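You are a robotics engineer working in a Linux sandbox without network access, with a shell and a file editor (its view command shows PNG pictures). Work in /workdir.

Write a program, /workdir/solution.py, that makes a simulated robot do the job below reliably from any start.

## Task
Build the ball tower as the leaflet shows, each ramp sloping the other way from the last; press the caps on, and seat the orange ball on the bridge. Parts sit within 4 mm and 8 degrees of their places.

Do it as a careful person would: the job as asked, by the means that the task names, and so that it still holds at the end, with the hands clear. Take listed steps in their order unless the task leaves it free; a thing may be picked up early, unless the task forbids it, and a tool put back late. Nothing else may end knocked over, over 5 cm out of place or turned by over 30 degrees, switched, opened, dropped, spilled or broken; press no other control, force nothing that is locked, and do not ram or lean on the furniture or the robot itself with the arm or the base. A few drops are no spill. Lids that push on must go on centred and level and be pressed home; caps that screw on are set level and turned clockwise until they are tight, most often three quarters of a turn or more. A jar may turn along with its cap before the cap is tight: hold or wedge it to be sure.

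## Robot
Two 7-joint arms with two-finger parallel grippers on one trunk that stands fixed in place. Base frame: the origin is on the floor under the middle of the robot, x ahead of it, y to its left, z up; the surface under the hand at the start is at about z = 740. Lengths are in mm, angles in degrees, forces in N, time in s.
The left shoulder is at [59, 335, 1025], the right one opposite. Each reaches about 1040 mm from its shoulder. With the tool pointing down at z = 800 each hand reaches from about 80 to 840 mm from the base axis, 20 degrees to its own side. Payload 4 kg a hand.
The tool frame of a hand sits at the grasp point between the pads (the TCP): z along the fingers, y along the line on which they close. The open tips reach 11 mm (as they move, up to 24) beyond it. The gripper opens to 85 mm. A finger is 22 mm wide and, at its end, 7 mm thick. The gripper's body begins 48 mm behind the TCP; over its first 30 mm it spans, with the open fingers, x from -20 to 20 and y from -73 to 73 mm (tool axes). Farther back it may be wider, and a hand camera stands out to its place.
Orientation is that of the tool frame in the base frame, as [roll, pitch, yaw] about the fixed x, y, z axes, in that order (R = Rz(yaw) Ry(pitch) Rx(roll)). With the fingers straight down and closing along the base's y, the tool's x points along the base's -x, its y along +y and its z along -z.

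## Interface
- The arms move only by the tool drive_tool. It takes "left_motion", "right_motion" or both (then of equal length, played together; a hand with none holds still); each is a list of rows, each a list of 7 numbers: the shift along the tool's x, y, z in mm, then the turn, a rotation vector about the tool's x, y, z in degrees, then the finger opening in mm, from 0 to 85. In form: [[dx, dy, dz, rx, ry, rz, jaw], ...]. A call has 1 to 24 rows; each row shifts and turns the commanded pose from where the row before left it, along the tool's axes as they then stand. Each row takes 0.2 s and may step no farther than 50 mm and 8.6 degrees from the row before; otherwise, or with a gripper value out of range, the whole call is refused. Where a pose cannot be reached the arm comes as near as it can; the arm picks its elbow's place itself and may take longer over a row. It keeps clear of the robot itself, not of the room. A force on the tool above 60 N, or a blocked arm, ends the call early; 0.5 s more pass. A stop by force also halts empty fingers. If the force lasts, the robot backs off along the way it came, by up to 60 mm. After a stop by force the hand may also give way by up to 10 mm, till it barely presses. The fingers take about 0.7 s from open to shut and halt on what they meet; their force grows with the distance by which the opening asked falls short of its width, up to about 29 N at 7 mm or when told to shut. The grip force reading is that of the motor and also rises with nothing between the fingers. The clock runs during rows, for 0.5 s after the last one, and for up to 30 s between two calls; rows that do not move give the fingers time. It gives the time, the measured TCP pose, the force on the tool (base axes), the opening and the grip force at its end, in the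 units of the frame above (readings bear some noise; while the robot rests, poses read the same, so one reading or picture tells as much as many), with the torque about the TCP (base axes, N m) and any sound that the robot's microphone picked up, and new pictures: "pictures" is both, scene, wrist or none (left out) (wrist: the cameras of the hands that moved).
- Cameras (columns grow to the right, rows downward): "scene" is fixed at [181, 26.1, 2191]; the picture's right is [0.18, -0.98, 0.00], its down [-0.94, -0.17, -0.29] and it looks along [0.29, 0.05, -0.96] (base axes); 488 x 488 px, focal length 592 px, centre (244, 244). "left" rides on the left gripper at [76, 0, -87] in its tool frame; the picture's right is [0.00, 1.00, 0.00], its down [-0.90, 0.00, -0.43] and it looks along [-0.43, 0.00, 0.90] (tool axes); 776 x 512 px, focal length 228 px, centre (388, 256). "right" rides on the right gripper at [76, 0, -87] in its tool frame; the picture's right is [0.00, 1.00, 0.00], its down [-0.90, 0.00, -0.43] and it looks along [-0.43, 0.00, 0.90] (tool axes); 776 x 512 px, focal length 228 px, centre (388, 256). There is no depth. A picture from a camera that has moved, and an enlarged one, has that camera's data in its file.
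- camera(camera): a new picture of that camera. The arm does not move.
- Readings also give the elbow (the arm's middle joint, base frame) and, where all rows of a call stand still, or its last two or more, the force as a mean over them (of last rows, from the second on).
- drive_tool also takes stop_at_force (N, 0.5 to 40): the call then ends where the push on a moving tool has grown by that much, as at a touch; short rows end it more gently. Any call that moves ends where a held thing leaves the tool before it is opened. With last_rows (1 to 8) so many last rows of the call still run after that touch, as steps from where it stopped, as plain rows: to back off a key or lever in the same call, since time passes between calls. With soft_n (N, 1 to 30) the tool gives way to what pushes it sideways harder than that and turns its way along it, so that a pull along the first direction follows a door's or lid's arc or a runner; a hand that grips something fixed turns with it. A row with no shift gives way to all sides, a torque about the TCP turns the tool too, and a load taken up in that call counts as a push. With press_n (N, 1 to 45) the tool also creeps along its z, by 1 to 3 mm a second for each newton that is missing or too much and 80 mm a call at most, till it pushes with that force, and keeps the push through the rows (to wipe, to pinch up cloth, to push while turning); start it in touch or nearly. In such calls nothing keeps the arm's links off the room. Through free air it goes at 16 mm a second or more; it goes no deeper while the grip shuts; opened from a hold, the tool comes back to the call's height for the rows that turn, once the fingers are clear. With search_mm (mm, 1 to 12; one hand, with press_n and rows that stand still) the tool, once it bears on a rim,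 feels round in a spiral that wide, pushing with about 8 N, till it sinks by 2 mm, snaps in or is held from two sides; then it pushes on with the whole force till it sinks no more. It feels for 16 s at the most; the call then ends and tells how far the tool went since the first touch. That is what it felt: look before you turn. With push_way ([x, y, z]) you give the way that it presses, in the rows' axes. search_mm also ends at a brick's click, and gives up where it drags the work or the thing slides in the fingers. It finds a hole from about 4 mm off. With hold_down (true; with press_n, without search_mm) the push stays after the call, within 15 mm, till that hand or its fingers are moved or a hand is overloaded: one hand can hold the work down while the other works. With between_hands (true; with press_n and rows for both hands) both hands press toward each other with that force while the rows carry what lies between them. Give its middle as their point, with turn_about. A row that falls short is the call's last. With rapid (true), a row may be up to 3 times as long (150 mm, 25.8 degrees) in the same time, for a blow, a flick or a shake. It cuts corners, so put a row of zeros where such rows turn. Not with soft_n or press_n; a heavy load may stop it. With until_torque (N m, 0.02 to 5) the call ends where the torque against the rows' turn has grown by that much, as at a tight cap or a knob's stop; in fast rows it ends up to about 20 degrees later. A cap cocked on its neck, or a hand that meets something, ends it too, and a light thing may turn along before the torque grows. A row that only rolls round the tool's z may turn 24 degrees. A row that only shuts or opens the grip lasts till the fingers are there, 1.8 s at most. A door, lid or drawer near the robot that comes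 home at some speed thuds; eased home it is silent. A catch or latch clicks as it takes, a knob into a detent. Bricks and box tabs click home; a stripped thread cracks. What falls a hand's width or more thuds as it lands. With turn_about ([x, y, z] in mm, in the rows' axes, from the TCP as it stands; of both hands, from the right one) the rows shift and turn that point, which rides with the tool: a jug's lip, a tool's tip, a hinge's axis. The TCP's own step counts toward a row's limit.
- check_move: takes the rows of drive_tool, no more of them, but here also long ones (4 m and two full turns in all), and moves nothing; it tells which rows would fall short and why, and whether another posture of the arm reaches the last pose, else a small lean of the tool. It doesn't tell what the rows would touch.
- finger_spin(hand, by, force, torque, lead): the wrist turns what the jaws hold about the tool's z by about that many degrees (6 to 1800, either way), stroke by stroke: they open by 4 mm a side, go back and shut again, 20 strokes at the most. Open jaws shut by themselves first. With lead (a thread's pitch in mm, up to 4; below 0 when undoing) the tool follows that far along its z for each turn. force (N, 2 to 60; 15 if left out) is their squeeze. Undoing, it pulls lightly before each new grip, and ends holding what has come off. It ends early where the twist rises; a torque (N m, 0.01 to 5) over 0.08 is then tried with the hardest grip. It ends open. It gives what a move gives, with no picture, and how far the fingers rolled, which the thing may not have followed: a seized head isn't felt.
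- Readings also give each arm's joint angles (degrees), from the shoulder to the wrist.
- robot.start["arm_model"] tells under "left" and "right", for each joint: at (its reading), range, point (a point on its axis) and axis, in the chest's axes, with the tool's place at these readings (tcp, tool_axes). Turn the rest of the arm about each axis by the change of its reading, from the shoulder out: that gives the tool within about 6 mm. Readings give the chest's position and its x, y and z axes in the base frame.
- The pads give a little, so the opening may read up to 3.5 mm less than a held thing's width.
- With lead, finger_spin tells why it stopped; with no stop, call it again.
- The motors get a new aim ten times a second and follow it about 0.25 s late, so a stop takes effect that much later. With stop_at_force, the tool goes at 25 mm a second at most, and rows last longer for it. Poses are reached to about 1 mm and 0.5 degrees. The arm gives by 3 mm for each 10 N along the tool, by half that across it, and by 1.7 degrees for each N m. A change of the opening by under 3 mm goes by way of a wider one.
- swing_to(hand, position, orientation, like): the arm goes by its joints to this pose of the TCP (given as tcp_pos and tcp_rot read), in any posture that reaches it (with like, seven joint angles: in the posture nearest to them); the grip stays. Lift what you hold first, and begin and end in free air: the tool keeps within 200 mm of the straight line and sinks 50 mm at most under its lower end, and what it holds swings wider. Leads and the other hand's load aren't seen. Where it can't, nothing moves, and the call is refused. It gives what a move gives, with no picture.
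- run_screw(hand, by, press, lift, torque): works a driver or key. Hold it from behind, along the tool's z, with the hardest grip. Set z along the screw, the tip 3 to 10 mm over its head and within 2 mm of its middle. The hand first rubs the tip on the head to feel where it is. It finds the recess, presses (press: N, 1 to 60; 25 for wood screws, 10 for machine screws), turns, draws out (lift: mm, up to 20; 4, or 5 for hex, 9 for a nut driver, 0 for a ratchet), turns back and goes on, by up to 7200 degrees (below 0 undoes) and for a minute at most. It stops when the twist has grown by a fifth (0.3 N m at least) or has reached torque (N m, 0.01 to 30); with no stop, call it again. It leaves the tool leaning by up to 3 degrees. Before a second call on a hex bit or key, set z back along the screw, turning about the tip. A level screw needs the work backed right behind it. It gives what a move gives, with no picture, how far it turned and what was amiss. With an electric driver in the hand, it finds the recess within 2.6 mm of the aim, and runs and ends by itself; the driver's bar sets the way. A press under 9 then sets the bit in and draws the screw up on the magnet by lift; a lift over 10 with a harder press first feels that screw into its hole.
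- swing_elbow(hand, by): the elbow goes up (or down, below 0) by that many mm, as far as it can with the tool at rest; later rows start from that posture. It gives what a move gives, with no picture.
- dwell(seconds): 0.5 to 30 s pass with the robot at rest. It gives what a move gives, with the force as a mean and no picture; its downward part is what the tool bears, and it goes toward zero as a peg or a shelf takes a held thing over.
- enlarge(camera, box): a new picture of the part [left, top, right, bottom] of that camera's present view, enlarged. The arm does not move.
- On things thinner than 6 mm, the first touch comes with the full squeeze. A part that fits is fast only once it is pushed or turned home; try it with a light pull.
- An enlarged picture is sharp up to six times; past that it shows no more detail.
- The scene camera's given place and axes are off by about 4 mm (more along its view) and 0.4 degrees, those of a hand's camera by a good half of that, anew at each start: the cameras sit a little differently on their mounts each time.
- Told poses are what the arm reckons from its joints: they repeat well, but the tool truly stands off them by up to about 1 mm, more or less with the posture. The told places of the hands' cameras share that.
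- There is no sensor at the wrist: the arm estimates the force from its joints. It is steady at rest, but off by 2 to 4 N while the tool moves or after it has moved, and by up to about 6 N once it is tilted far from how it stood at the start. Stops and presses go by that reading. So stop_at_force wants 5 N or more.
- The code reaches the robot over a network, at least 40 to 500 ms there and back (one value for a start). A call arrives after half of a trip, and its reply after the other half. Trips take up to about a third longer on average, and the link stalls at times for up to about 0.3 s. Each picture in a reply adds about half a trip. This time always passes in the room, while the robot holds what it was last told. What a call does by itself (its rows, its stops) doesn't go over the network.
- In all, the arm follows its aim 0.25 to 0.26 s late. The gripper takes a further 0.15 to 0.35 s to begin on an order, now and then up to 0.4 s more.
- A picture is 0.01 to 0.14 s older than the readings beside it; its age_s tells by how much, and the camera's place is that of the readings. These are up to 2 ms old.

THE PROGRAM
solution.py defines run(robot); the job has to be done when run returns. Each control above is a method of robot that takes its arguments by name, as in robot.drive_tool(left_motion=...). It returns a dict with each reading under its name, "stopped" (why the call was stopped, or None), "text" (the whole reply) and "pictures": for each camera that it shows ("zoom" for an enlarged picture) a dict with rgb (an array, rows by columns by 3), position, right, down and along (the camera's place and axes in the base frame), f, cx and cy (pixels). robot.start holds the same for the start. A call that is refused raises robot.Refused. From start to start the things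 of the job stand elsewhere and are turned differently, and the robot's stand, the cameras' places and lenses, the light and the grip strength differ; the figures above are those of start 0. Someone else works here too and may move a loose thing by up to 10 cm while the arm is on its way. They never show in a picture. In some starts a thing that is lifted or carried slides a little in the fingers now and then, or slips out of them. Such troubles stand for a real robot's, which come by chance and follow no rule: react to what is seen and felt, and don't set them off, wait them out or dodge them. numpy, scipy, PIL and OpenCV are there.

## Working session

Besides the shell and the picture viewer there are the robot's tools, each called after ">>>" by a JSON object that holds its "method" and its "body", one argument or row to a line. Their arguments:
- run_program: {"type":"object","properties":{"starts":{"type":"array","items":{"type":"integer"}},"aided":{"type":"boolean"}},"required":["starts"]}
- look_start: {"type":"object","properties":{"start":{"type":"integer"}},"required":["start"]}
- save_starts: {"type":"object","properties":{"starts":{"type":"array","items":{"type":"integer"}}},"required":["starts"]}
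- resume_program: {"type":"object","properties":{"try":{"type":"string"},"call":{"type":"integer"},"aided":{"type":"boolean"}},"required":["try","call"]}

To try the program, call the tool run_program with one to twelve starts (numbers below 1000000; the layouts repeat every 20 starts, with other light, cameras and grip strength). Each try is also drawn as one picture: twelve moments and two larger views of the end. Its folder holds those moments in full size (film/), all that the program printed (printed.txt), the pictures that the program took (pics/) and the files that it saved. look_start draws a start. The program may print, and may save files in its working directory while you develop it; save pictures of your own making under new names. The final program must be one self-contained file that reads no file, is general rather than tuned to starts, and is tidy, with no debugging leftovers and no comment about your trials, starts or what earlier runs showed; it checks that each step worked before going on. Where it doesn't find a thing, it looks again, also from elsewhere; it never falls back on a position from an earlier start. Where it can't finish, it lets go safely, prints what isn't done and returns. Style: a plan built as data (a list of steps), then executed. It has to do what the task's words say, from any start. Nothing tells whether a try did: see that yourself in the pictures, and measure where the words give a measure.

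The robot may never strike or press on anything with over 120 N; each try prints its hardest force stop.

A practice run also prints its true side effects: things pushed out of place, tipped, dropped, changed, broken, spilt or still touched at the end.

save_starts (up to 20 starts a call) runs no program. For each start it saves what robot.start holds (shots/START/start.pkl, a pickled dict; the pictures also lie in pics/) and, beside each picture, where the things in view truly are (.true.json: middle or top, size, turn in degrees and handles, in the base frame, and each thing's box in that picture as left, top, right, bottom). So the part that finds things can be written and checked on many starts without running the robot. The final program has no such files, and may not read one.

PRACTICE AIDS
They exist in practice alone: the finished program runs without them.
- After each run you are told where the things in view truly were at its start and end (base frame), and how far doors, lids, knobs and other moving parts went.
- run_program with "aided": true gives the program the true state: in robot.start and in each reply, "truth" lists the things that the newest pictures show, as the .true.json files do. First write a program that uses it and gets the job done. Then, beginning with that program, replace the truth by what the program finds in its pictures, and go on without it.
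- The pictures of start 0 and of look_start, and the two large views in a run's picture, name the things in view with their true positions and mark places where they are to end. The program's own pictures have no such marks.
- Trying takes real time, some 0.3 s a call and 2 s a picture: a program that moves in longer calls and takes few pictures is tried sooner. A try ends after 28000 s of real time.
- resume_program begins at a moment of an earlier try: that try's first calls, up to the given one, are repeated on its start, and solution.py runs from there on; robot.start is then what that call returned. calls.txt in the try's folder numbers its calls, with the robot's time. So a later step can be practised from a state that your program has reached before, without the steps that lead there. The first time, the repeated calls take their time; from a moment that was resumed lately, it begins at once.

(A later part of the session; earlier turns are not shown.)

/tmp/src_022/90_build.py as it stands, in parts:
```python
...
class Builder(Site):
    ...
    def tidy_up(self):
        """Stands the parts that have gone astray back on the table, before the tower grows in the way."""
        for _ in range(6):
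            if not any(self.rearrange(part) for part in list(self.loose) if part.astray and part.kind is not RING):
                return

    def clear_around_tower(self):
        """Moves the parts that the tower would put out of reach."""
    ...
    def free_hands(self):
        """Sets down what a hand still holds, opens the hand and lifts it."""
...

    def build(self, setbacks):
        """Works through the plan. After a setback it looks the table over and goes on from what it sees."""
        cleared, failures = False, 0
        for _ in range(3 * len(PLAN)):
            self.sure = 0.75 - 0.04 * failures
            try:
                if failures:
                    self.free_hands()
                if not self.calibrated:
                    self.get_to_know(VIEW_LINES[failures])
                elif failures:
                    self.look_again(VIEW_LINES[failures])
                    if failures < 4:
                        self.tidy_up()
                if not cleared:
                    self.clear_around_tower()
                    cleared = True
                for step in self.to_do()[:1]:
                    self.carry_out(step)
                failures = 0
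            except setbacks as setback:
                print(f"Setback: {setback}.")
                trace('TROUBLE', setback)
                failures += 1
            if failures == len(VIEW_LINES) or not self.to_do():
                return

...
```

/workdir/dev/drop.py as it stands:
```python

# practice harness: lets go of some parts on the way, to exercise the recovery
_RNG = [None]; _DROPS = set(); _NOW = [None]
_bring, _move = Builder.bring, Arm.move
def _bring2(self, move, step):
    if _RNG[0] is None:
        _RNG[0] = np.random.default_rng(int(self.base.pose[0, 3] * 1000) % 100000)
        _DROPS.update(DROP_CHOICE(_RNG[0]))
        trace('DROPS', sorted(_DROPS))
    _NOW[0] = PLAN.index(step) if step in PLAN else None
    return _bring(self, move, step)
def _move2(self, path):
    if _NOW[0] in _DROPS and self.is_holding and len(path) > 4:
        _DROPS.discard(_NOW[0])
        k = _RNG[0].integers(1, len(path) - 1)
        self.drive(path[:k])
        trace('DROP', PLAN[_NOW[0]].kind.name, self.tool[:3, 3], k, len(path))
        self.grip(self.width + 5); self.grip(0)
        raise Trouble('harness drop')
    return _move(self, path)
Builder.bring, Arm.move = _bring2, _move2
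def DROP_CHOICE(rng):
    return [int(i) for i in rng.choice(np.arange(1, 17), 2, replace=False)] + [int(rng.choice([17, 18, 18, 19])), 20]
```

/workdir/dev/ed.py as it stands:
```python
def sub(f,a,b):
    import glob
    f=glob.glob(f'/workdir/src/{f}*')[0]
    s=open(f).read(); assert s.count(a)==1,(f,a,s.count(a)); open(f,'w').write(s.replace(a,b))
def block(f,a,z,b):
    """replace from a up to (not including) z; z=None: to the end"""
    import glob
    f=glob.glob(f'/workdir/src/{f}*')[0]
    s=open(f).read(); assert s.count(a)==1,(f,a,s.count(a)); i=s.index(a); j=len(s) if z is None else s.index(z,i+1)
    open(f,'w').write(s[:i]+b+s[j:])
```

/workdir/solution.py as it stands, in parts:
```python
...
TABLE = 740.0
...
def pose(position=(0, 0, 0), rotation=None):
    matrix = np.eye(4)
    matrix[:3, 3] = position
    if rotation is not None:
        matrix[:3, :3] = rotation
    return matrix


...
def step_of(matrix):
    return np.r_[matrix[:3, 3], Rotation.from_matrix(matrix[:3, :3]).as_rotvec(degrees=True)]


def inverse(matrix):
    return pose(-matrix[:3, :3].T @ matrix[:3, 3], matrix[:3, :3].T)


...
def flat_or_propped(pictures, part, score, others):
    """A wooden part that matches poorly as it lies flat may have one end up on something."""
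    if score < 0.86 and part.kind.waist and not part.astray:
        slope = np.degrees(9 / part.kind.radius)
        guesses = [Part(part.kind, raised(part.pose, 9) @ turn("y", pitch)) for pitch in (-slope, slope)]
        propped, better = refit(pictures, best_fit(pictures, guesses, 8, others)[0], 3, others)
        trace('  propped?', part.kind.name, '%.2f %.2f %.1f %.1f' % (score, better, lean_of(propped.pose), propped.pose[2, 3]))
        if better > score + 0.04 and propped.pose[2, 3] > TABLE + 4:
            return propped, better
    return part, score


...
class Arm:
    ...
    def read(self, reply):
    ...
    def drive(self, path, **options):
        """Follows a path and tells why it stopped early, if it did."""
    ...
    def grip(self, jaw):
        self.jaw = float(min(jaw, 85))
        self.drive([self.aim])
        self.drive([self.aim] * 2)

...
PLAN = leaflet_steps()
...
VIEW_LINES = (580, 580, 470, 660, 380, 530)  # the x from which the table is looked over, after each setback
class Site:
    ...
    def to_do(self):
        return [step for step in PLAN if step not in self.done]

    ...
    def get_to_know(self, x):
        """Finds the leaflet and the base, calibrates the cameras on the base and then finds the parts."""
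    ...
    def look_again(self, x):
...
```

View /workdir/runs/022_start182/film.png

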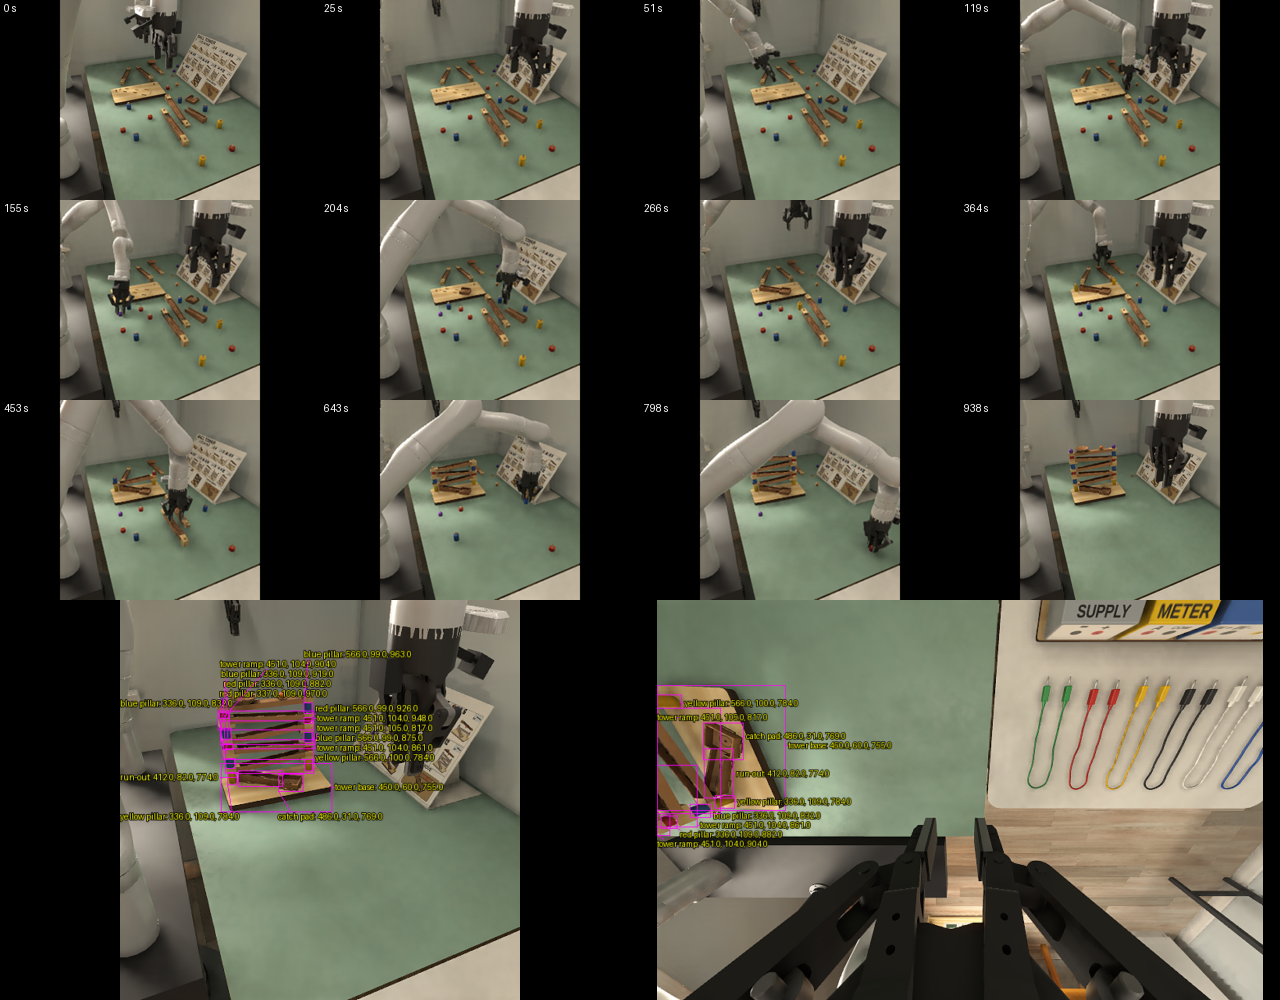

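```bash
cd /workdir; sed -n 1,130p runs/022_start181/trace.txt | grep -v "find .* \(pillar\|cap\|ball\)\|cand\|view\|width" | cut -c1-170 | head -100
```

```text
  24 c16   find leaflet [788. 114.] 0 like 0.65 match 0.85 
  24 c16   find leaflet [443.7  59. ] 0 like 0.60 match 0.03 
  24 c16   find leaflet [443.3 169.8] 0 like 0.58 match 0.11 
  24 c16   find leaflet [474.3 171.9] -5 like 0.56 match 0.13 
  25 c16   find base [557.7 113. ] -90 like 0.96 match 0.94 
  39 c24 calib right 4 [-0.  -0.9 -0.5  0.2  0.2 -0.1] [558.4 115.5 740.6] -89.87001025533776 0.20148138636114155 
  58 c34 calib left 4 [ 0.  -0.6  1.5 -0.1  0.   0.2] [557.3 114.8 740.6] -90.1818083147777 0.14118274995585006 
  64 c34   propped? bridge 0.84 0.85 1.0 740.1 
  64 c34   find bridge [671.1 543.5] 87 like 0.87 match 0.84 
  69 c34   propped? ramp 0.76 0.83 1.2 739.2 
  69 c34   find ramp [ 573.7 -199.9] 90 like 0.92 match 0.76 
  74 c34   propped? ramp 0.83 0.80 1.1 739.4 
  74 c34   find ramp [ 528.6 -239.2] -91 like 0.89 match 0.83 
  76 c34   propped? ramp 0.80 0.81 0.5 740.6 
  76 c34   find ramp [562.5 470.5] -84 like 0.88 match 0.80 
  79 c34   propped? ramp 0.83 0.83 0.3 740.5 
  79 c34   find ramp [464.8 456.9] -91 like 0.87 match 0.83 
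  80 c34   find ramp [ 527.8 -296.3] -91 like 0.74 match 0.54 
  80 c34   find ramp [462.9 399. ] -91 like 0.73 match 0.49 
  81 c34   find ramp [ 573.9 -135.8] -90 like 0.72 match 0.50 
  85 c34   propped? run-out 0.78 0.89 1.4 744.7 
  85 c34   find run-out [707.  140.8] -33 like 0.87 match 0.89 
  88 c34   propped? catch pad 0.77 0.87 1.0 745.8 
  88 c34   find catch pad [731.8   2.6] -170 like 0.90 match 0.87 
  90 c34   find cap [410.2 260.2] 0 like 0.86 match 0.95 
  90 c34   find cap [736.1 329.9] 0 like 0.86 match 0.92 
  90 c34   find ball [736.8 460.4] 0 like 0.76 match 1.00 
  90 c34   find loose ring [742.  303.6] 0 like 0.78 match 0.99 
  90 c34 stock 21 1 
  91 c34 effort ramp [ 573.7 -199.9  758.8] 5.181690552475875 
  98 c34 STEP 0 ramp right [ 573.7 -199.9] cost 5.2 [90.1 -0.  -0. ] [90.  0.  0.] 34.0 45.0 
 111 c37 pick ramp [-0.  -0.5  0.2] match 0.96 [p1]
 122 c44 held [ 0.2 -0.4 -0.2 -0.  -0.1  0.2] 0.92 
 125 c45 down [-0.   0.5  0.1  0.1  0.2 -0.3] [-0.2 -1.   1.9] 28.8 
 130 c49 placed [ 0.1  0.1  0.3 -0.5 -0.2 -0.2] off 1.1 0.96 [p2]
 136 c49 effort blue pillar [ 385.7 -161.9  759.7] 2.4833088606289846 
 140 c49 effort blue pillar [740.  -87.7 759.7] 2.2540541667682468 
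 148 c49 effort blue pillar [ 481.9 -202.9  759.9] 2.269259412391385 
 152 c49 effort red pillar [ 691.2 -141.4  752.9] 5.709672917885321 
 181 c49 STEP 0 red pillar right [ 691.2 -141.4] cost 3.3 [15. -0. -0.] [15.  0. -0.] 28.0 39.0 
 197 c51 pick red pillar [-0.7 -0.8  0.1] match 0.99 [p3]
 208 c58 held [-0.  -0.4 -0.2  0.   0.3 -0. ] 0.99 
 211 c59 down [-0.1  0.3  0.5 -0.  -0.2  0.1] [ 0.6 -1.   0.4] 22.9 
 215 c63 placed [ 0.  -0.3 -0.4 -0.   0.2 -0. ] off 0.5 1.00 [p4]
 217 c63 effort red pillar [ 627.8 -193.4  752.8] 5.421458584300488 
 246 c63 STEP 0 red pillar right [ 627.8 -193.4] cost 4.1 [30. -0. -0.] [30.  0. -0.] 28.0 39.0 
 258 c65 pick red pillar [-0.2 -0.6  0. ] match 0.99 [p5]
 271 c72 held [-0.1 -0.4  0.1 -0.   0.1  0. ] 0.97 
 274 c73 down [ 0.3  0.5  0.9  0.1 -0.1  0.1] [ 0.9 -0.6  1. ] 22.9 
 279 c77 placed [ 0.5 -0.3 -0.4 -0.2  0.3 -0. ] off 0.7 0.99 [p6]
 283 c77 effort cap [410.2 260.2 750.1] 4.720003961071545 
 286 c77 effort cap [736.1 329.9 750.2] 5.670334700467684 
 376 c77 STEP 2 catch pad right [731.8   2.6] cost 4.7 [  9.8 -14.6   0.9] [ 57.8 -15.   -0. ] 61.0 72.0 
 393 c79 pick catch pad [ 2.3 -0.2 -4.9] match 0.93 [p7]
 403 c86 held [ 0.4 -0.4 -0.1 -0.   0.1  0.2] 0.99 
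 403 c86 seat [-0.3 -1.3  0. ] 0.12 [p8]
 403 c86 seat [ -8.5 -13.9   0.1] 0.24 [p9]
 408 c90 TROUBLE the seat of the catch pad is not where it was 
 414 c91   ! drive_tool stopped in row 16 (right hand): the force on the tool changed by as much as None t 
 440 c108 dump 
 440 c108 audit base [ 0.4 -2.8 -0. ] 0.03 
 442 c108   find base [530.6  48. ] -91 like 0.92 match 0.83 
 444 c108   propped? bridge 0.83 0.84 0.3 740.0 
 444 c108   find bridge [671.  543.6] 87 like 0.87 match 0.83 
 446 c108   propped? ramp 0.82 0.82 2.5 742.0 
 446 c108   find ramp [414.9  72.9] 90 like 0.90 match 0.82 
 447 c108   propped? ramp 0.80 0.78 1.1 739.4 
 447 c108   find ramp [ 529.  -239.2] -90 like 0.89 match 0.80 
 448 c108   propped? ramp 0.82 0.82 0.2 740.5 
 448 c108   find ramp [562.4 470.6] -84 like 0.88 match 0.82 
 449 c108   propped? ramp 0.85 0.86 0.7 739.9 
 449 c108   find ramp [464.7 456.9] -91 like 0.87 match 0.85 
 449 c108   find ramp [ 528.2 -302.5] 88 like 0.74 match 0.53 
 450 c108   find ramp [462.9 401.9] -91 like 0.73 match 0.51 
 450 c108   find ramp [413.5 142. ] -87 like 0.71 match 0.47 
 452 c108   propped? run-out 0.74 0.87 1.7 745.8 
 452 c108   find run-out [706.5 140.9] -33 like 0.87 match 0.87 
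 453 c108   propped? catch pad 0.76 0.81 4.7 744.4 
 453 c108   find catch pad [733.8   2.6] -170 like 0.90 match 0.81 
 455 c108   find cap [410.2 260.1] 0 like 0.86 match 0.95 
 455 c108   find cap [735.9 329.9] 0 like 0.86 match 0.89 
 456 c108   find ball [736.9 460.6] 0 like 0.77 match 1.00 
 456 c108   find loose ring [742.1 303.6] 0 like 0.76 match 0.98 
 457 c108   hint run-out [708. 139. 755.] 147.0 0.87 
 457 c108   hint run-out [768. 151. 755.] 63.0 0.25 
 495 c115   recognise run-out [707.8 140.7 754.4] -33 0 0.96 [p10]
 495 c115   recognise run-out [707.8 140.7 754.4] -33 0 0.96 [p11]
 495 c115   recognise run-out [707.8 140.7 754.4] -33 0 0.96 [p12]
 495 c115   dump 
 495 c115 stock 21 1 
```

```bash
cd /workdir; cat > /tmp/e.py <<'E'
exec(open('/workdir/dev/ed.py').read())
sub('50','if better > score + 0.04 and propped.pose[2, 3] > TABLE + 4:','if better > score + 0.04 and propped.pose[2, 3] > TABLE + 3 and abs(propped.pose[2, 0]) * part.kind.radius > 4.5:')
block('90','        cleared, failures = False, 0','                for step in self.to_do()[:1]:','''        failures = 0
        for _ in range(3 * len(PLAN)):
            self.sure = 0.75 - 0.04 * failures
            try:
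                if failures or not self.calibrated:
                    self.get_ready(failures)
''')
sub('90','''    def build(self, setbacks):''','''    def get_ready(self, failures):
        """Looks the table over, from another line after each failure, and makes room."""
        if failures:
            self.free_hands()
        if self.calibrated:
            self.look_again(VIEW_LINES[failures])
        else:
            self.get_to_know(VIEW_LINES[failures])
        if failures < 4:
            self.tidy_up()
            self.clear_around_tower()

    def build(self, setbacks):''')
s=open('/workdir/dev/drop.py').read()
s=s.replace("""        self.drive(path[:k])
""","""        poses = [self.aim] + path[:min(k + 2, 24)]
        rows = [[*map(float, step_of(inverse(a) @ b)), 0.0 if i < len(poses) - 4 else self.width + 8] for i, (a, b) in enumerate(zip(poses, poses[1:]))]
        self.read(self.robot.drive_tool(**{f"{self.hand}_motion": rows})); self.aim = self.tool.copy()
""").replace("self.grip(self.width + 5); self.grip(0)","self.grip(self.width + 4); self.grip(0)")
s=s[:s.index('def DROP_CHOICE')]+'''def DROP_CHOICE(rng):
    return [int(rng.choice([5, 8, 11, 14])), int(rng.choice([1, 2, 17, 17, 3, 4, 6, 7, 9, 10])), int(rng.choice([12, 13, 15, 16, 18, 18, 19, 19]))]
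'''
open('/workdir/dev/drop.py','w').write(s)
E
python3 /tmp/e.py; sed -n '/def get_ready/,/def withdraw/p' src/90_build.py; cat src/*.py dev/trace.py dev/drop.py > solution.py; python3 -c "import ast;ast.parse(open('solution.py').read())"
```

```text
    def get_ready(self, failures):
        """Looks the table over, from another line after each failure, and makes room."""
        if failures:
            self.free_hands()
        if self.calibrated:
            self.look_again(VIEW_LINES[failures])
        else:
            self.get_to_know(VIEW_LINES[failures])
        if failures < 4:
            self.tidy_up()
            self.clear_around_tower()

    def build(self, setbacks):
        """Works through the plan. After a setback it looks the table over and goes on from what it sees."""
        failures = 0
        for _ in range(3 * len(PLAN)):
            self.sure = 0.75 - 0.04 * failures
            try:
                if failures or not self.calibrated:
                    self.get_ready(failures)
                for step in self.to_do()[:1]:
                    self.carry_out(step)
                failures = 0
            except setbacks as setback:
                print(f"Setback: {setback}.")
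                trace('TROUBLE', setback)
                failures += 1
            if failures == len(VIEW_LINES) or not self.to_do():
                return

    def withdraw(self, setbacks):
```

>>> {"method": "run_program", "body": {
  "starts": [185,186,187,188,189,190],
  "aided": true
}}

```text
start 185: the program ran to its end; ended at 1419 s after 593 calls; force stops 0; side effects: none; picture: runs/023_start185/film.png
truly, at the start (base frame, mm): tower base middle [557.0, 15.0, 755.0], turned -90.0 degrees; run-out middle [686.0, -23.0, 754.0], turned 89.0 degrees; catch pad middle [869.0, -323.0, 749.0], turned -86.0 degrees; yellow pillar middle [436.0, 71.0, 764.0], turned -125.0 degrees; yellow pillar middle [730.0, -319.0, 764.0], turned 64.0 degrees; tower ramp middle [515.0, 359.0, 759.0], turned -91.0 degrees; blue pillar middle [357.0, -223.0, 760.0], turned -87.0 degrees; red pillar middle [458.0, -485.0, 753.0], turned 170.0 degrees; tower ramp middle [482.0, -307.0, 759.0], turned -93.0 degrees; blue pillar middle [722.0, -157.0, 760.0], turned 141.0 degrees; red pillar middle [596.0, -515.0, 753.0], turned 52.0 degrees; tower ramp middle [581.0, 318.0, 759.0], turned -88.0 degrees; blue pillar middle [747.0, -243.0, 760.0], turned 50.0 degrees; red pillar middle [790.0, -328.0, 753.0], turned -22.0 degrees; tower ramp middle [619.0, -309.0, 759.0], turned 120.0 degrees; blue pillar middle [647.0, -505.0, 760.0], turned 163.0 degrees
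truly, at the end (base frame, mm): tower base middle [557.0, 15.0, 755.0], turned -90.0 degrees; run-out middle [577.0, 53.0, 774.0], turned 58.0 degrees; catch pad middle [530.0, -23.0, 769.0], turned -122.0 degrees; yellow pillar middle [602.0, 130.0, 784.0], turned -140.0 degrees; yellow pillar middle [602.0, -100.0, 784.0], turned 64.0 degrees; tower ramp middle [602.0, 15.0, 904.0], turned -90.0 degrees; blue pillar middle [601.0, 130.0, 832.0], turned -76.0 degrees; red pillar middle [603.0, -100.0, 926.0], turned -174.0 degrees; tower ramp middle [602.0, 15.0, 948.0], turned 90.0 degrees; blue pillar middle [601.0, 130.0, 919.0], turned 131.0 degrees; red pillar middle [603.0, -100.0, 839.0], turned 47.0 degrees; tower ramp middle [602.0, 15.0, 817.0], turned -90.0 degrees; blue pillar middle [602.0, -99.0, 963.0], turned 51.0 degrees; red pillar middle [602.0, 130.0, 882.0], turned -7.0 degrees; tower ramp middle [602.0, 15.0, 861.0], turned 90.0 degrees; blue pillar middle [603.0, -100.0, 875.0], turned 163.0 degrees
Setback: harness drop.
Setback: the left arm stopped: stopped in row 1 (left hand): the held thing left the tool; the commanded pose is now the measured one.
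Setback: harness drop.
Setback: harness drop.
Setback: the fingers met something on the way down to the cap.
Setback: no cap is within reach.
Setback: no cap is within reach.
Setback: no cap is within reach.
Setback: no cap is within reach.
Not done: cap (step 13), ball (step 14).

start 186: the program ran to its end; ended at 1188 s after 489 calls; force stops 0; side effects: none; picture: runs/023_start186/film.png
truly, at the start (base frame, mm): tower base middle [567.0, 120.0, 755.0], turned -89.0 degrees; run-out middle [718.0, 219.0, 754.0], turned -120.0 degrees; catch pad middle [720.0, 89.0, 749.0], turned 49.0 degrees; yellow pillar middle [719.0, -334.0, 764.0], turned -84.0 degrees; yellow pillar middle [732.0, -273.0, 764.0], turned 80.0 degrees; tower ramp middle [358.0, 254.0, 759.0], turned -43.0 degrees; blue pillar middle [326.0, -98.0, 760.0], turned -117.0 degrees; red pillar middle [450.0, -325.0, 753.0], turned -105.0 degrees; tower ramp middle [526.0, -180.0, 759.0], turned -91.0 degrees; blue pillar middle [781.0, -184.0, 760.0], turned -78.0 degrees; red pillar middle [373.0, -231.0, 753.0], turned 119.0 degrees; tower ramp middle [522.0, 476.0, 759.0], turned -91.0 degrees; blue pillar middle [860.0, -144.0, 760.0], turned -142.0 degrees; red pillar middle [911.0, -193.0, 753.0], turned 22.0 degrees; tower ramp middle [606.0, -227.0, 759.0], turned 104.0 degrees; blue pillar middle [695.0, -140.0, 760.0], turned 49.0 degrees
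truly, at the end (base frame, mm): tower base middle [567.0, 120.0, 755.0], turned -89.0 degrees; run-out middle [588.0, 158.0, 774.0], turned 59.0 degrees; catch pad middle [540.0, 82.0, 769.0], turned -122.0 degrees; yellow pillar middle [614.0, 5.0, 784.0], turned -84.0 degrees; yellow pillar middle [612.0, 235.0, 784.0], turned 95.0 degrees; tower ramp middle [613.0, 121.0, 904.0], turned -89.0 degrees; blue pillar middle [612.0, 236.0, 832.0], turned -116.0 degrees; tower ramp middle [613.0, 121.0, 861.0], turned 91.0 degrees; blue pillar middle [611.0, 236.0, 919.0], turned -100.0 degrees; red pillar middle [614.0, 6.0, 839.0], turned 121.0 degrees; tower ramp middle [613.0, 120.0, 817.0], turned -89.0 degrees; blue pillar middle [615.0, 6.0, 963.0], turned -126.0 degrees; tower ramp middle [613.0, 121.0, 948.0], turned 91.0 degrees; blue pillar middle [614.0, 6.0, 875.0], turned 49.0 degrees; red pillar middle [611.0, 236.0, 882.0], turned -167.0 degrees; funnel bridge middle [612.0, 121.0, 990.0], turned -89.0 degrees
Setback: harness drop.
Setback: harness drop.
Setback: harness drop.
The tower stands, with its caps on and the ball on the bridge.

start 187: the program ran to its end; ended at 1103 s after 517 calls; force stops 0; side effects: none; picture: runs/023_start187/film.png
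truly, at the start (base frame, mm): tower base middle [481.0, 10.0, 755.0], turned -43.0 degrees; run-out middle [737.0, 41.0, 754.0], turned 86.0 degrees; catch pad middle [626.0, -316.0, 749.0], turned 50.0 degrees; yellow pillar middle [652.0, -390.0, 764.0], turned -8.0 degrees; yellow pillar middle [763.0, -456.0, 764.0], turned -82.0 degrees; tower ramp middle [396.0, 343.0, 759.0], turned 109.0 degrees; blue pillar middle [819.0, -267.0, 760.0], turned 51.0 degrees; red pillar middle [683.0, -89.0, 753.0], turned 29.0 degrees; tower ramp middle [391.0, -365.0, 759.0], turned 53.0 degrees; blue pillar middle [624.0, -217.0, 760.0], turned 90.0 degrees; red pillar middle [468.0, -180.0, 753.0], turned -119.0 degrees; tower ramp middle [536.0, 348.0, 759.0], turned -98.0 degrees; blue pillar middle [678.0, -37.0, 760.0], turned 74.0 degrees; red pillar middle [765.0, -351.0, 753.0], turned -134.0 degrees; tower ramp middle [522.0, -292.0, 759.0], turned 91.0 degrees; blue pillar middle [607.0, -437.0, 760.0], turned -149.0 degrees
truly, at the end (base frame, mm): tower base middle [481.0, 10.0, 755.0], turned -43.0 degrees; run-out middle [468.0, 50.0, 774.0], turned 105.0 degrees; catch pad middle [491.0, -37.0, 769.0], turned -75.0 degrees; yellow pillar middle [429.0, 121.0, 784.0], turned -7.0 degrees; yellow pillar middle [596.0, -37.0, 784.0], turned -79.0 degrees; tower ramp middle [513.0, 42.0, 861.0], turned 136.0 degrees; blue pillar middle [430.0, 122.0, 919.0], turned 67.0 degrees; red pillar middle [429.0, 122.0, 882.0], turned 32.0 degrees; tower ramp middle [513.0, 43.0, 948.0], turned 137.0 degrees; blue pillar middle [429.0, 121.0, 832.0], turned 148.0 degrees; red pillar middle [596.0, -37.0, 839.0], turned -120.0 degrees; tower ramp middle [513.0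, 42.0, 817.0], turned -43.0 degrees; blue pillar middle [597.0, -37.0, 963.0], turned 121.0 degrees; red pillar middle [596.0, -36.0, 926.0], turned -158.0 degrees; tower ramp middle [513.0, 43.0, 904.0], turned -43.0 degrees; blue pillar middle [596.0, -36.0, 875.0], turned -148.0 degrees
Setback: harness drop.
Setback: the right arm finds no clear way.
Setback: harness drop.
Setback: harness drop.
The tower stands, with its caps on and the ball on the bridge.

start 188: the program ran to its end; ended at 1228 s after 493 calls; force stops 0; side effects: none; picture: runs/023_start188/film.png
truly, at the start (base frame, mm): tower base middle [497.0, 48.0, 755.0], turned 179.0 degrees; run-out middle [709.0, 55.0, 754.0], turned -92.0 degrees; catch pad middle [703.0, -58.0, 749.0], turned -21.0 degrees; yellow pillar middle [635.0, -152.0, 764.0], turned -66.0 degrees; yellow pillar middle [599.0, -98.0, 764.0], turned -26.0 degrees; tower ramp middle [391.0, 271.0, 759.0], turned 15.0 degrees; blue pillar middle [477.0, -329.0, 760.0], turned -112.0 degrees; red pillar middle [715.0, -193.0, 753.0], turned -101.0 degrees; tower ramp middle [551.0, -491.0, 759.0], turned -175.0 degrees; blue pillar middle [669.0, -412.0, 760.0], turned -91.0 degrees; red pillar middle [770.0, -528.0, 753.0], turned 85.0 degrees; tower ramp middle [579.0, 365.0, 759.0], turned -88.0 degrees; blue pillar middle [667.0, -221.0, 760.0], turned 18.0 degrees; red pillar middle [386.0, -200.0, 753.0], turned -148.0 degrees; tower ramp middle [568.0, -307.0, 759.0], turned 82.0 degrees; blue pillar middle [688.0, -350.0, 760.0], turned 87.0 degrees
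truly, at the end (base frame, mm): tower base middle [497.0, 48.0, 755.0], turned 179.0 degrees; run-out middle [537.0, 26.0, 777.0], turned -33.0 degrees; catch pad middle [460.0, 77.0, 769.0], turned 147.0 degrees; yellow pillar middle [611.0, 1.0, 784.0], turned -65.0 degrees; yellow pillar middle [381.0, 5.0, 784.0], turned -28.0 degrees; tower ramp middle [498.0, 4.0, 948.0], turned -1.0 degrees; blue pillar middle [382.0, 6.0, 963.0], turned -118.0 degrees; red pillar middle [612.0, 2.0, 882.0], turned -102.0 degrees; tower ramp middle [496.0, 3.0, 817.0], turned 179.0 degrees; blue pillar middle [612.0, 1.0, 919.0], turned -93.0 degrees; red pillar middle [612.0, 2.0, 970.0], turned 129.0 degrees; tower ramp middle [497.0, 3.0, 904.0], turned 179.0 degrees; blue pillar middle [612.0, 1.0, 832.0], turned 17.0 degrees; red pillar middle [382.0, 5.0, 839.0], turned -120.0 degrees; tower ramp middle [497.0, 3.0, 861.0], turned -1.0 degrees; blue pillar middle [382.0, 5.0, 875.0], turned 141.0 degrees
Setback: harness drop.
Setback: harness drop.
Setback: the right arm stopped: stopped in row 10 (right hand): the held thing left the tool; the commanded pose is now the measured one.
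Setback: harness drop.
The tower stands, with its caps on and the ball on the bridge.

start 189: the program ran to its end; ended at 1219 s after 523 calls; force stops 0; side effects: none; picture: runs/023_start189/film.png
truly, at the start (base frame, mm): tower base middle [477.0, 16.0, 755.0], turned -6.0 degrees; run-out middle [712.0, 136.0, 754.0], turned 111.0 degrees; catch pad middle [685.0, -8.0, 749.0], turned 70.0 degrees; yellow pillar middle [817.0, -324.0, 764.0], turned -126.0 degrees; yellow pillar middle [419.0, -144.0, 764.0], turned -152.0 degrees; tower ramp middle [516.0, 188.0, 759.0], turned 0.0 degrees; blue pillar middle [683.0, -238.0, 760.0], turned 8.0 degrees; red pillar middle [681.0, -432.0, 753.0], turned 48.0 degrees; tower ramp middle [511.0, -259.0, 759.0], turned -90.0 degrees; blue pillar middle [420.0, -238.0, 760.0], turned 112.0 degrees; red pillar middle [643.0, -190.0, 753.0], turned -9.0 degrees; tower ramp middle [515.0, 404.0, 759.0], turned -93.0 degrees; blue pillar middle [730.0, -288.0, 760.0], turned -89.0 degrees; red pillar middle [787.0, -229.0, 753.0], turned -119.0 degrees; tower ramp middle [564.0, -227.0, 759.0], turned 93.0 degrees; blue pillar middle [677.0, -116.0, 760.0], turned -174.0 degrees
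truly, at the end (base frame, mm): tower base middle [477.0, 16.0, 755.0], turned -6.0 degrees; run-out middle [442.0, 40.0, 774.0], turned 142.0 degrees; catch pad middle [513.0, -15.0, 769.0], turned -37.0 degrees; yellow pillar middle [596.0, 50.0, 784.0], turned -116.0 degrees; yellow pillar middle [367.0, 71.0, 784.0], turned -141.0 degrees; tower ramp middle [481.0, 60.0, 861.0], turned 175.0 degrees; blue pillar middle [367.0, 71.0, 832.0], turned 18.0 degrees; red pillar middle [367.0, 71.0, 882.0], turned 44.0 degrees; tower ramp middle [481.0, 60.0, 948.0], turned 175.0 degrees; blue pillar middle [596.0, 50.0, 875.0], turned 122.0 degrees; red pillar middle [596.0, 49.0, 926.0], turned 1.0 degrees; tower ramp middle [481.0, 60.0, 904.0], turned -5.0 degrees; blue pillar middle [596.0, 50.0, 963.0], turned -78.0 degrees; red pillar middle [367.0, 70.0, 970.0], turned -126.0 degrees; tower ramp middle [482.0, 60.0, 817.0], turned -5.0 degrees; blue pillar middle [367.0, 71.0, 919.0], turned -164.0 degrees
Setback: harness drop.
Setback: harness drop.
Setback: harness drop.
Setback: the cap is not where it was.
The tower stands, with its caps on and the ball on the bridge.

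start 190: the program ran to its end; ended at 3405 s after 1127 calls; force stops 0; side effects: none; picture: runs/023_start190/film.png
truly, at the start (base frame, mm): tower base middle [545.0, -6.0, 755.0], turned -89.0 degrees; run-out middle [727.0, 63.0, 754.0], turned 83.0 degrees; catch pad middle [708.0, -104.0, 749.0], turned 120.0 degrees; yellow pillar middle [737.0, -300.0, 764.0], turned -161.0 degrees; yellow pillar middle [687.0, -476.0, 764.0], turned 13.0 degrees; tower ramp middle [327.0, 262.0, 759.0], turned -83.0 degrees; blue pillar middle [397.0, 8.0, 760.0], turned -93.0 degrees; red pillar middle [719.0, -236.0, 753.0], turned 91.0 degrees; tower ramp middle [456.0, -337.0, 759.0], turned -89.0 degrees; blue pillar middle [368.0, -178.0, 760.0], turned -22.0 degrees; red pillar middle [676.0, -396.0, 753.0], turned -74.0 degrees; tower ramp middle [562.0, 376.0, 759.0], turned -98.0 degrees; blue pillar middle [796.0, -234.0, 760.0], turned 46.0 degrees; red pillar middle [675.0, -269.0, 753.0], turned 127.0 degrees; tower ramp middle [557.0, -306.0, 759.0], turned 96.0 degrees; blue pillar middle [632.0, -203.0, 760.0], turned -41.0 degrees
truly, at the end (base frame, mm): tower base middle [545.0, -6.0, 755.0], turned -89.0 degrees; run-out middle [564.0, 33.0, 774.0], turned 60.0 degrees; catch pad middle [518.0, -45.0, 769.0], turned -121.0 degrees; yellow pillar middle [587.0, 110.0, 784.0], turned -125.0 degrees; yellow pillar middle [596.0, -122.0, 786.0], turned 0.0 degrees; tower ramp middle [344.0, -198.0, 759.0], turned 90.0 degrees; blue pillar middle [764.0, 39.0, 794.0], turned -143.0 degrees; red pillar middle [635.0, 97.0, 751.0], turned 164.0 degrees; tower ramp middle [682.0, -4.0, 754.0], turned -86.0 degrees; blue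 pillar middle [736.0, 14.0, 751.0], turned 96.0 degrees; red pillar middle [418.0, -130.0, 753.0], turned 86.0 degrees; tower ramp middle [680.0, -41.0, 800.0], turned -131.0 degrees; blue pillar middle [796.0, -234.0, 760.0], turned 46.0 degrees; red pillar middle [609.0, -120.0, 848.0], turned 91.0 degrees; tower ramp middle [703.0, -52.0, 841.0], turned 46.0 degrees; blue pillar middle [343.0, 87.0, 760.0], turned 76.0 degrees
Setback: harness drop.
Setback: harness drop.
Setback: the fingers met something on the way down to the ramp.
Setback: the fingers met something on the way down to the red pillar.
Setback: the fingers missed the ramp.
Setback: the fingers missed the ramp.
Setback: the fingers met something on the way down to the red pillar.
Setback: the ramp is not where it was.
Setback: the seat of the blue pillar is not where it was.
Setback: the seat of the blue pillar is not where it was.
Setback: the seat of the blue pillar is not where it was.
Not done: blue pillar (step 7), red pillar (step 7), ramp (step 8), blue pillar (step 9), red pillar (step 9), ramp (step 10), blue pillar (step 11), red pillar (step 11), bridge (step 12), cap (step 13), cap (step 13), ball (step 14).
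```

```bash
cd /workdir; F='TROUBLE\|DROP\|STEP 0\|recog\|stock\|hint\|!\|skip'; grep -n "$F" runs/023_start190/trace.txt | awk '!/recognise/ || (++n%3==0)' | cut -c1-185 | head -60
```

```text
35:  95 c36 stock 21 1 
37: 103 c36 DROPS [5, 7, 19] 
38: 103 c36 STEP 0 bridge left [649.  307.2] cost 5.3 [-91.5  -0.    0. ] [-90.   0.   0.] 34.0 45.0 
46: 149 c50 STEP 0 ramp right [ 456.5 -336.5] cost 9.9 [-88.9 -45.   -0. ] [ 90. -45.  -0.] 38.0 45.0 
57: 221 c66 STEP 0 red pillar right [ 675.  -268.4] cost 3.1 [15. -0. -0.] [15.  0. -0.] 28.0 39.0 
64: 294 c81 STEP 0 red pillar right [ 718.1 -235.9] cost 4.9 [45.  0. -0.] [45.  0. -0.] 28.0 39.0 
71: 342 c95 STEP 0 red pillar right [ 621.4 -283.2] cost 3.1 [30. -0.  0.] [30.  0. -0.] 28.0 39.0 
78: 383 c109 STEP 0 cap right [671.3 -21.4] cost 5.0 [45.  0. -0.] [45.  0. -0.] 30.0 37.0 
115: 606 c189 DROP ramp [495.8  55.6 848.9] 4 9 
116: 611 c195 TROUBLE harness drop 
147: 660 c212   hint ramp [444. 136. 755.] 270.0 0.77 
163: 705 c219   recognise ramp [447.9 138.  762.9] -90 44 0.89 [p28]
165: 705 c219 stock 17 5 
201: 885 c256 DROP red pillar [ 594.  -139.9  883.2] 12 14 
202: 891 c262 TROUBLE harness drop 
229: 931 c279   hint ramp [441. 136. 755.] 270.0 0.77 
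246: 974 c286   recognise ramp [447.8 138.2 762.6] -90 44 0.88 [p44]
248: 974 c286   hint red pillar [ 570. -116.  771.] 0.0 0.49 
256:1008 c293   recognise red pillar [ 567.9 -115.3  772.5] 0 0 0.96 [p47]
258:1008 c293 stock 15 7 
268:1014 c293 STEP 0 ramp left [434.6 138.2] cost 34.2 [ 90.3 -15.   -0. ] [-79.8 -10.4 -44.8] 37.0 37.0 
270:1037 c298   ! drive_tool stopped in row 11 (left hand): the force on the tool changed by as much as  None t 
271:1037 c298 TROUBLE the fingers met something on the way down to the ramp 
298:1092 c316   hint red pillar [ 570. -116.  771.] 0.0 0.52 
305:1116 c322   recognise red pillar [ 567.8 -115.1  772.5] 0 0 0.95 [p57]
307:1116 c322 stock 15 7 
317:1122 c322 STEP 0 red pillar right [ 567.9 -115.1] cost 18.7 [  0.  -45.4  -0. ] [ 90. -45.   0.] 39.0 39.0 
319:1141 c326   ! drive_tool stopped in row 3 (right hand): the force on the tool changed by as much as  None t 
320:1141 c326 TROUBLE the fingers met something on the way down to the red pillar 
349:1197 c346   hint ramp [444. 136. 755.] 270.0 0.75 
365:1242 c353   recognise ramp [447.9 138.1 762.5] -90 44 0.88 [p67]
367:1242 c353   hint red pillar [ 567. -116.  771.] 0.0 0.41 
373:1280 c360   recognise red pillar [ 567.8 -115.   772.1] 0 1 0.95 [p70]
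375:1280 c360 stock 15 7 
385:1291 c360 STEP 0 ramp left [434.7 138.1] cost 38.3 [-89.7 -30.    0. ] [ 67.8 -21.4  48.2] 37.0 48.0 
388:1318 c367 TROUBLE the fingers missed the ramp 
389:1321 c368   ! drive_tool stopped in row 2 (left hand): the force on the tool changed by as much as w None t 
411:1368 c386   hint ramp [447. 136. 755.] 87.0 0.76 
412:1368 c386   hint ramp [450. 202. 755.] 267.0 0.63 
429:1405 c393   recognise ramp [456.4 137.2 760.5] -93 61 0.87 [p80]
438:1444 c400   recognise ramp [456.2 136.8 760.3] -93 61 0.86 [p83]
446:1483 c406   recognise ramp [450.  178.5 766.4] 91 3 0.44 [p86]
448:1484 c406   hint red pillar [ 567. -116.  771.] 0.0 0.52 
449:1484 c406   hint red pillar [ 546. -101.  821.] 0.0 0.28 
455:1515 c414   recognise red pillar [ 567.9 -115.2  772.6] 0 0 0.96 [p89]
457:1515 c414 stock 15 7 
516:1903 c516 STEP 0 ramp right [439.8 138.3] cost 15.5 [116.2 -36.8 -37.3] [ 94.6 -45.   -0. ] 20.0 31.0 
519:1945 c523 TROUBLE the fingers missed the ramp 
530:1992 c543   hint ramp [450. 133. 755.] 258.0 0.89 
531:1992 c543   hint ramp [492.  76. 910.] 84.0 0.31 
544:2031 c550   recognise ramp [450.7 134.  758.1] -101 1 0.95 [p120]
546:2031 c550   hint red pillar [ 567. -116.  771.] 0.0 0.50 
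551:2067 c558   recognise red pillar [ 567.9 -115.1  772.3] 0 1 0.98 [p123]
553:2067 c558 stock 8 14 
564:2072 c558 STEP 0 red pillar left [ 568.1 -115.1] cost 22.7 [ -0.  -45.6   0. ] [-90. -45.   0.] 39.0 39.0 
566:2091 c563   ! drive_tool stopped in row 3 (left hand): the force on the tool changed by as much as w None t 
567:2091 c563 TROUBLE the fingers met something on the way down to the red pillar 
581:2140 c581   hint red pillar [ 762. -146.  751.] 0.0 0.85 
582:2140 c581   hint red pillar [ 570. -116.  771.] 0.0 0.51 
583:2140 c581   hint red pillar [ 612. -122.  831.] 0.0 0.39 
```

```bash
cd /workdir; grep -A60 "DROP cap" runs/023_start185/trace.txt | grep -v "cand\|view\|find\|audit" | cut -c1-185 | head -40; echo; grep -B1 -A7 "STEP . run-out" runs/023_start188/trace.txt | cut -c1-170; grep "DROP\|audit 2 run" runs/023_start188/trace.txt; grep -B8 "no clear way" runs/023_start187/trace.txt | cut -c1-170
```

```text
1802 c453 DROP cap [ 530.3  -16.1 1047.6] 14 20 
1808 c459 TROUBLE harness drop 
1840 c476 dump 
1842 c476   hint cap [522.  27. 781.] 0.0 0.76 
1866 c483   recognise cap [521.   25.8 770. ] 0 0 0.97 [p86]
1866 c483   recognise cap [521.   25.8 770. ] 0 0 0.97 [p87]
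1866 c483   recognise cap [521.   25.8 770. ] 0 0 0.97 [p88]
1866 c483   dump 
1866 c483 stock 3 19 
1873 c483 STEP 0 cap right [521.1  25.8] cost 19.2 [149.9  15.4  -0.2] [60. 15. -0.] 30.0 37.0 
1897 c487 pick cap [-0.5  0.4  1.1] match 1.00 [p95]
1904 c489   ! drive_tool stopped in row 10 (right hand): the force on the tool changed by as much as None t 
1904 c489 TROUBLE the fingers met something on the way down to the cap 
1948 c507 dump 
1950 c507   hint cap [522.  27. 771.] 0.0 0.75 
1973 c514   recognise cap [521.   25.9 769.6] 0 0 0.95 [p96]
1973 c514   recognise cap [521.   25.9 769.6] 0 0 0.95 [p97]
1973 c514   recognise cap [521.   25.9 769.6] 0 0 0.95 [p98]
1973 c514   dump 
1973 c514 stock 3 19 
1978 c514 effort ball [803.7 328.1 748.9] 5.180800513028286 
2062 c514 effort cap [521.   25.9 769.6] inf 
2066 c514 TROUBLE no cap is within reach 
2115 c531 dump 
2117 c531   hint cap [522.  27. 781.] 0.0 0.74 
2117 c531   hint cap [549.  18. 941.] 0.0 0.26 

 204 c55 placed [ 0.6 -0.2 -0.3  0.   0.3  0.1] off 0.8 0.96 [p6]
 205 c55 STEP 2 run-out left [709.9  55.4] cost 5.5 [-91.6   0.    0. ] [-32.8  -0.    0. ] 38.0 45.0 
 216 c58 pick run-out [-1.3  0.5  0.4] match 0.87 [p7]
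 222 c62 width 28.8 
 229 c65 held [ 0.2 -0.3 -0.5  0.   0.2  0.2] 0.88 
 229 c65 seat [-0.1 -0.4 -0. ] 0.94 [p8]
 233 c66 down [ 1.8  0.2 -2.8  0.   0.9 -0.1] [-1.9  1.1  6.6] 28.8 
 239 c70 placed [ 2.1  0.2  0.4 -0.2 -0.9  0.1] off 2.7 0.88 [p9]
 255 c70 STEP 3 yellow pillar right [ 636.2 -151.8] cost 1.4 [15. -0. -0.] [14.2  0.  -0. ] 39.0 39.0 
 150 c40 DROPS [9, 11, 19] 
 537 c165 DROP blue pillar [ 568.7 -224.2  844.4] 4 18 
 687 c205 audit 2 run-out 0.77 [ 3.8  0.3  0.3 -0.1 -0.2  0.1] 
 853 c258 DROP ramp [561.  295.6 840.3] 4 23 
 898 c282 audit 2 run-out 0.78 [ 2.9 -0.   0.6 -0.  -0.2  0.5] 
1115 c354 audit 2 run-out 0.79 [ 2.7 -0.3  0.3 -0.1 -0.2  0.1] 
1401 c437 DROP cap [ 360.7    6.2 1044.3] 16 18 
1436 c460 audit 2 run-out 0.79 [ 2.7 -1.  -0.3 -0.1 -0.1 -0.8] 
 403 c162 view [p23]
 403 c162 view [p24]
 403 c162 view [p25]
 403 c162 view [p26]
 403 c162 view [p27]
 408 c162 STEP 0 blue pillar right [452.4  40.2] cost 10.9 [-165.2   40.    -0. ] [119.6 -52.    0. ] 28.0 39.0 
 429 c166 pick blue pillar [-0.  -0.8 -1.1] match 0.95 [p28]
 436 c170 width 22.8 
 446 c175 TROUBLE the right arm finds no clear way 
```

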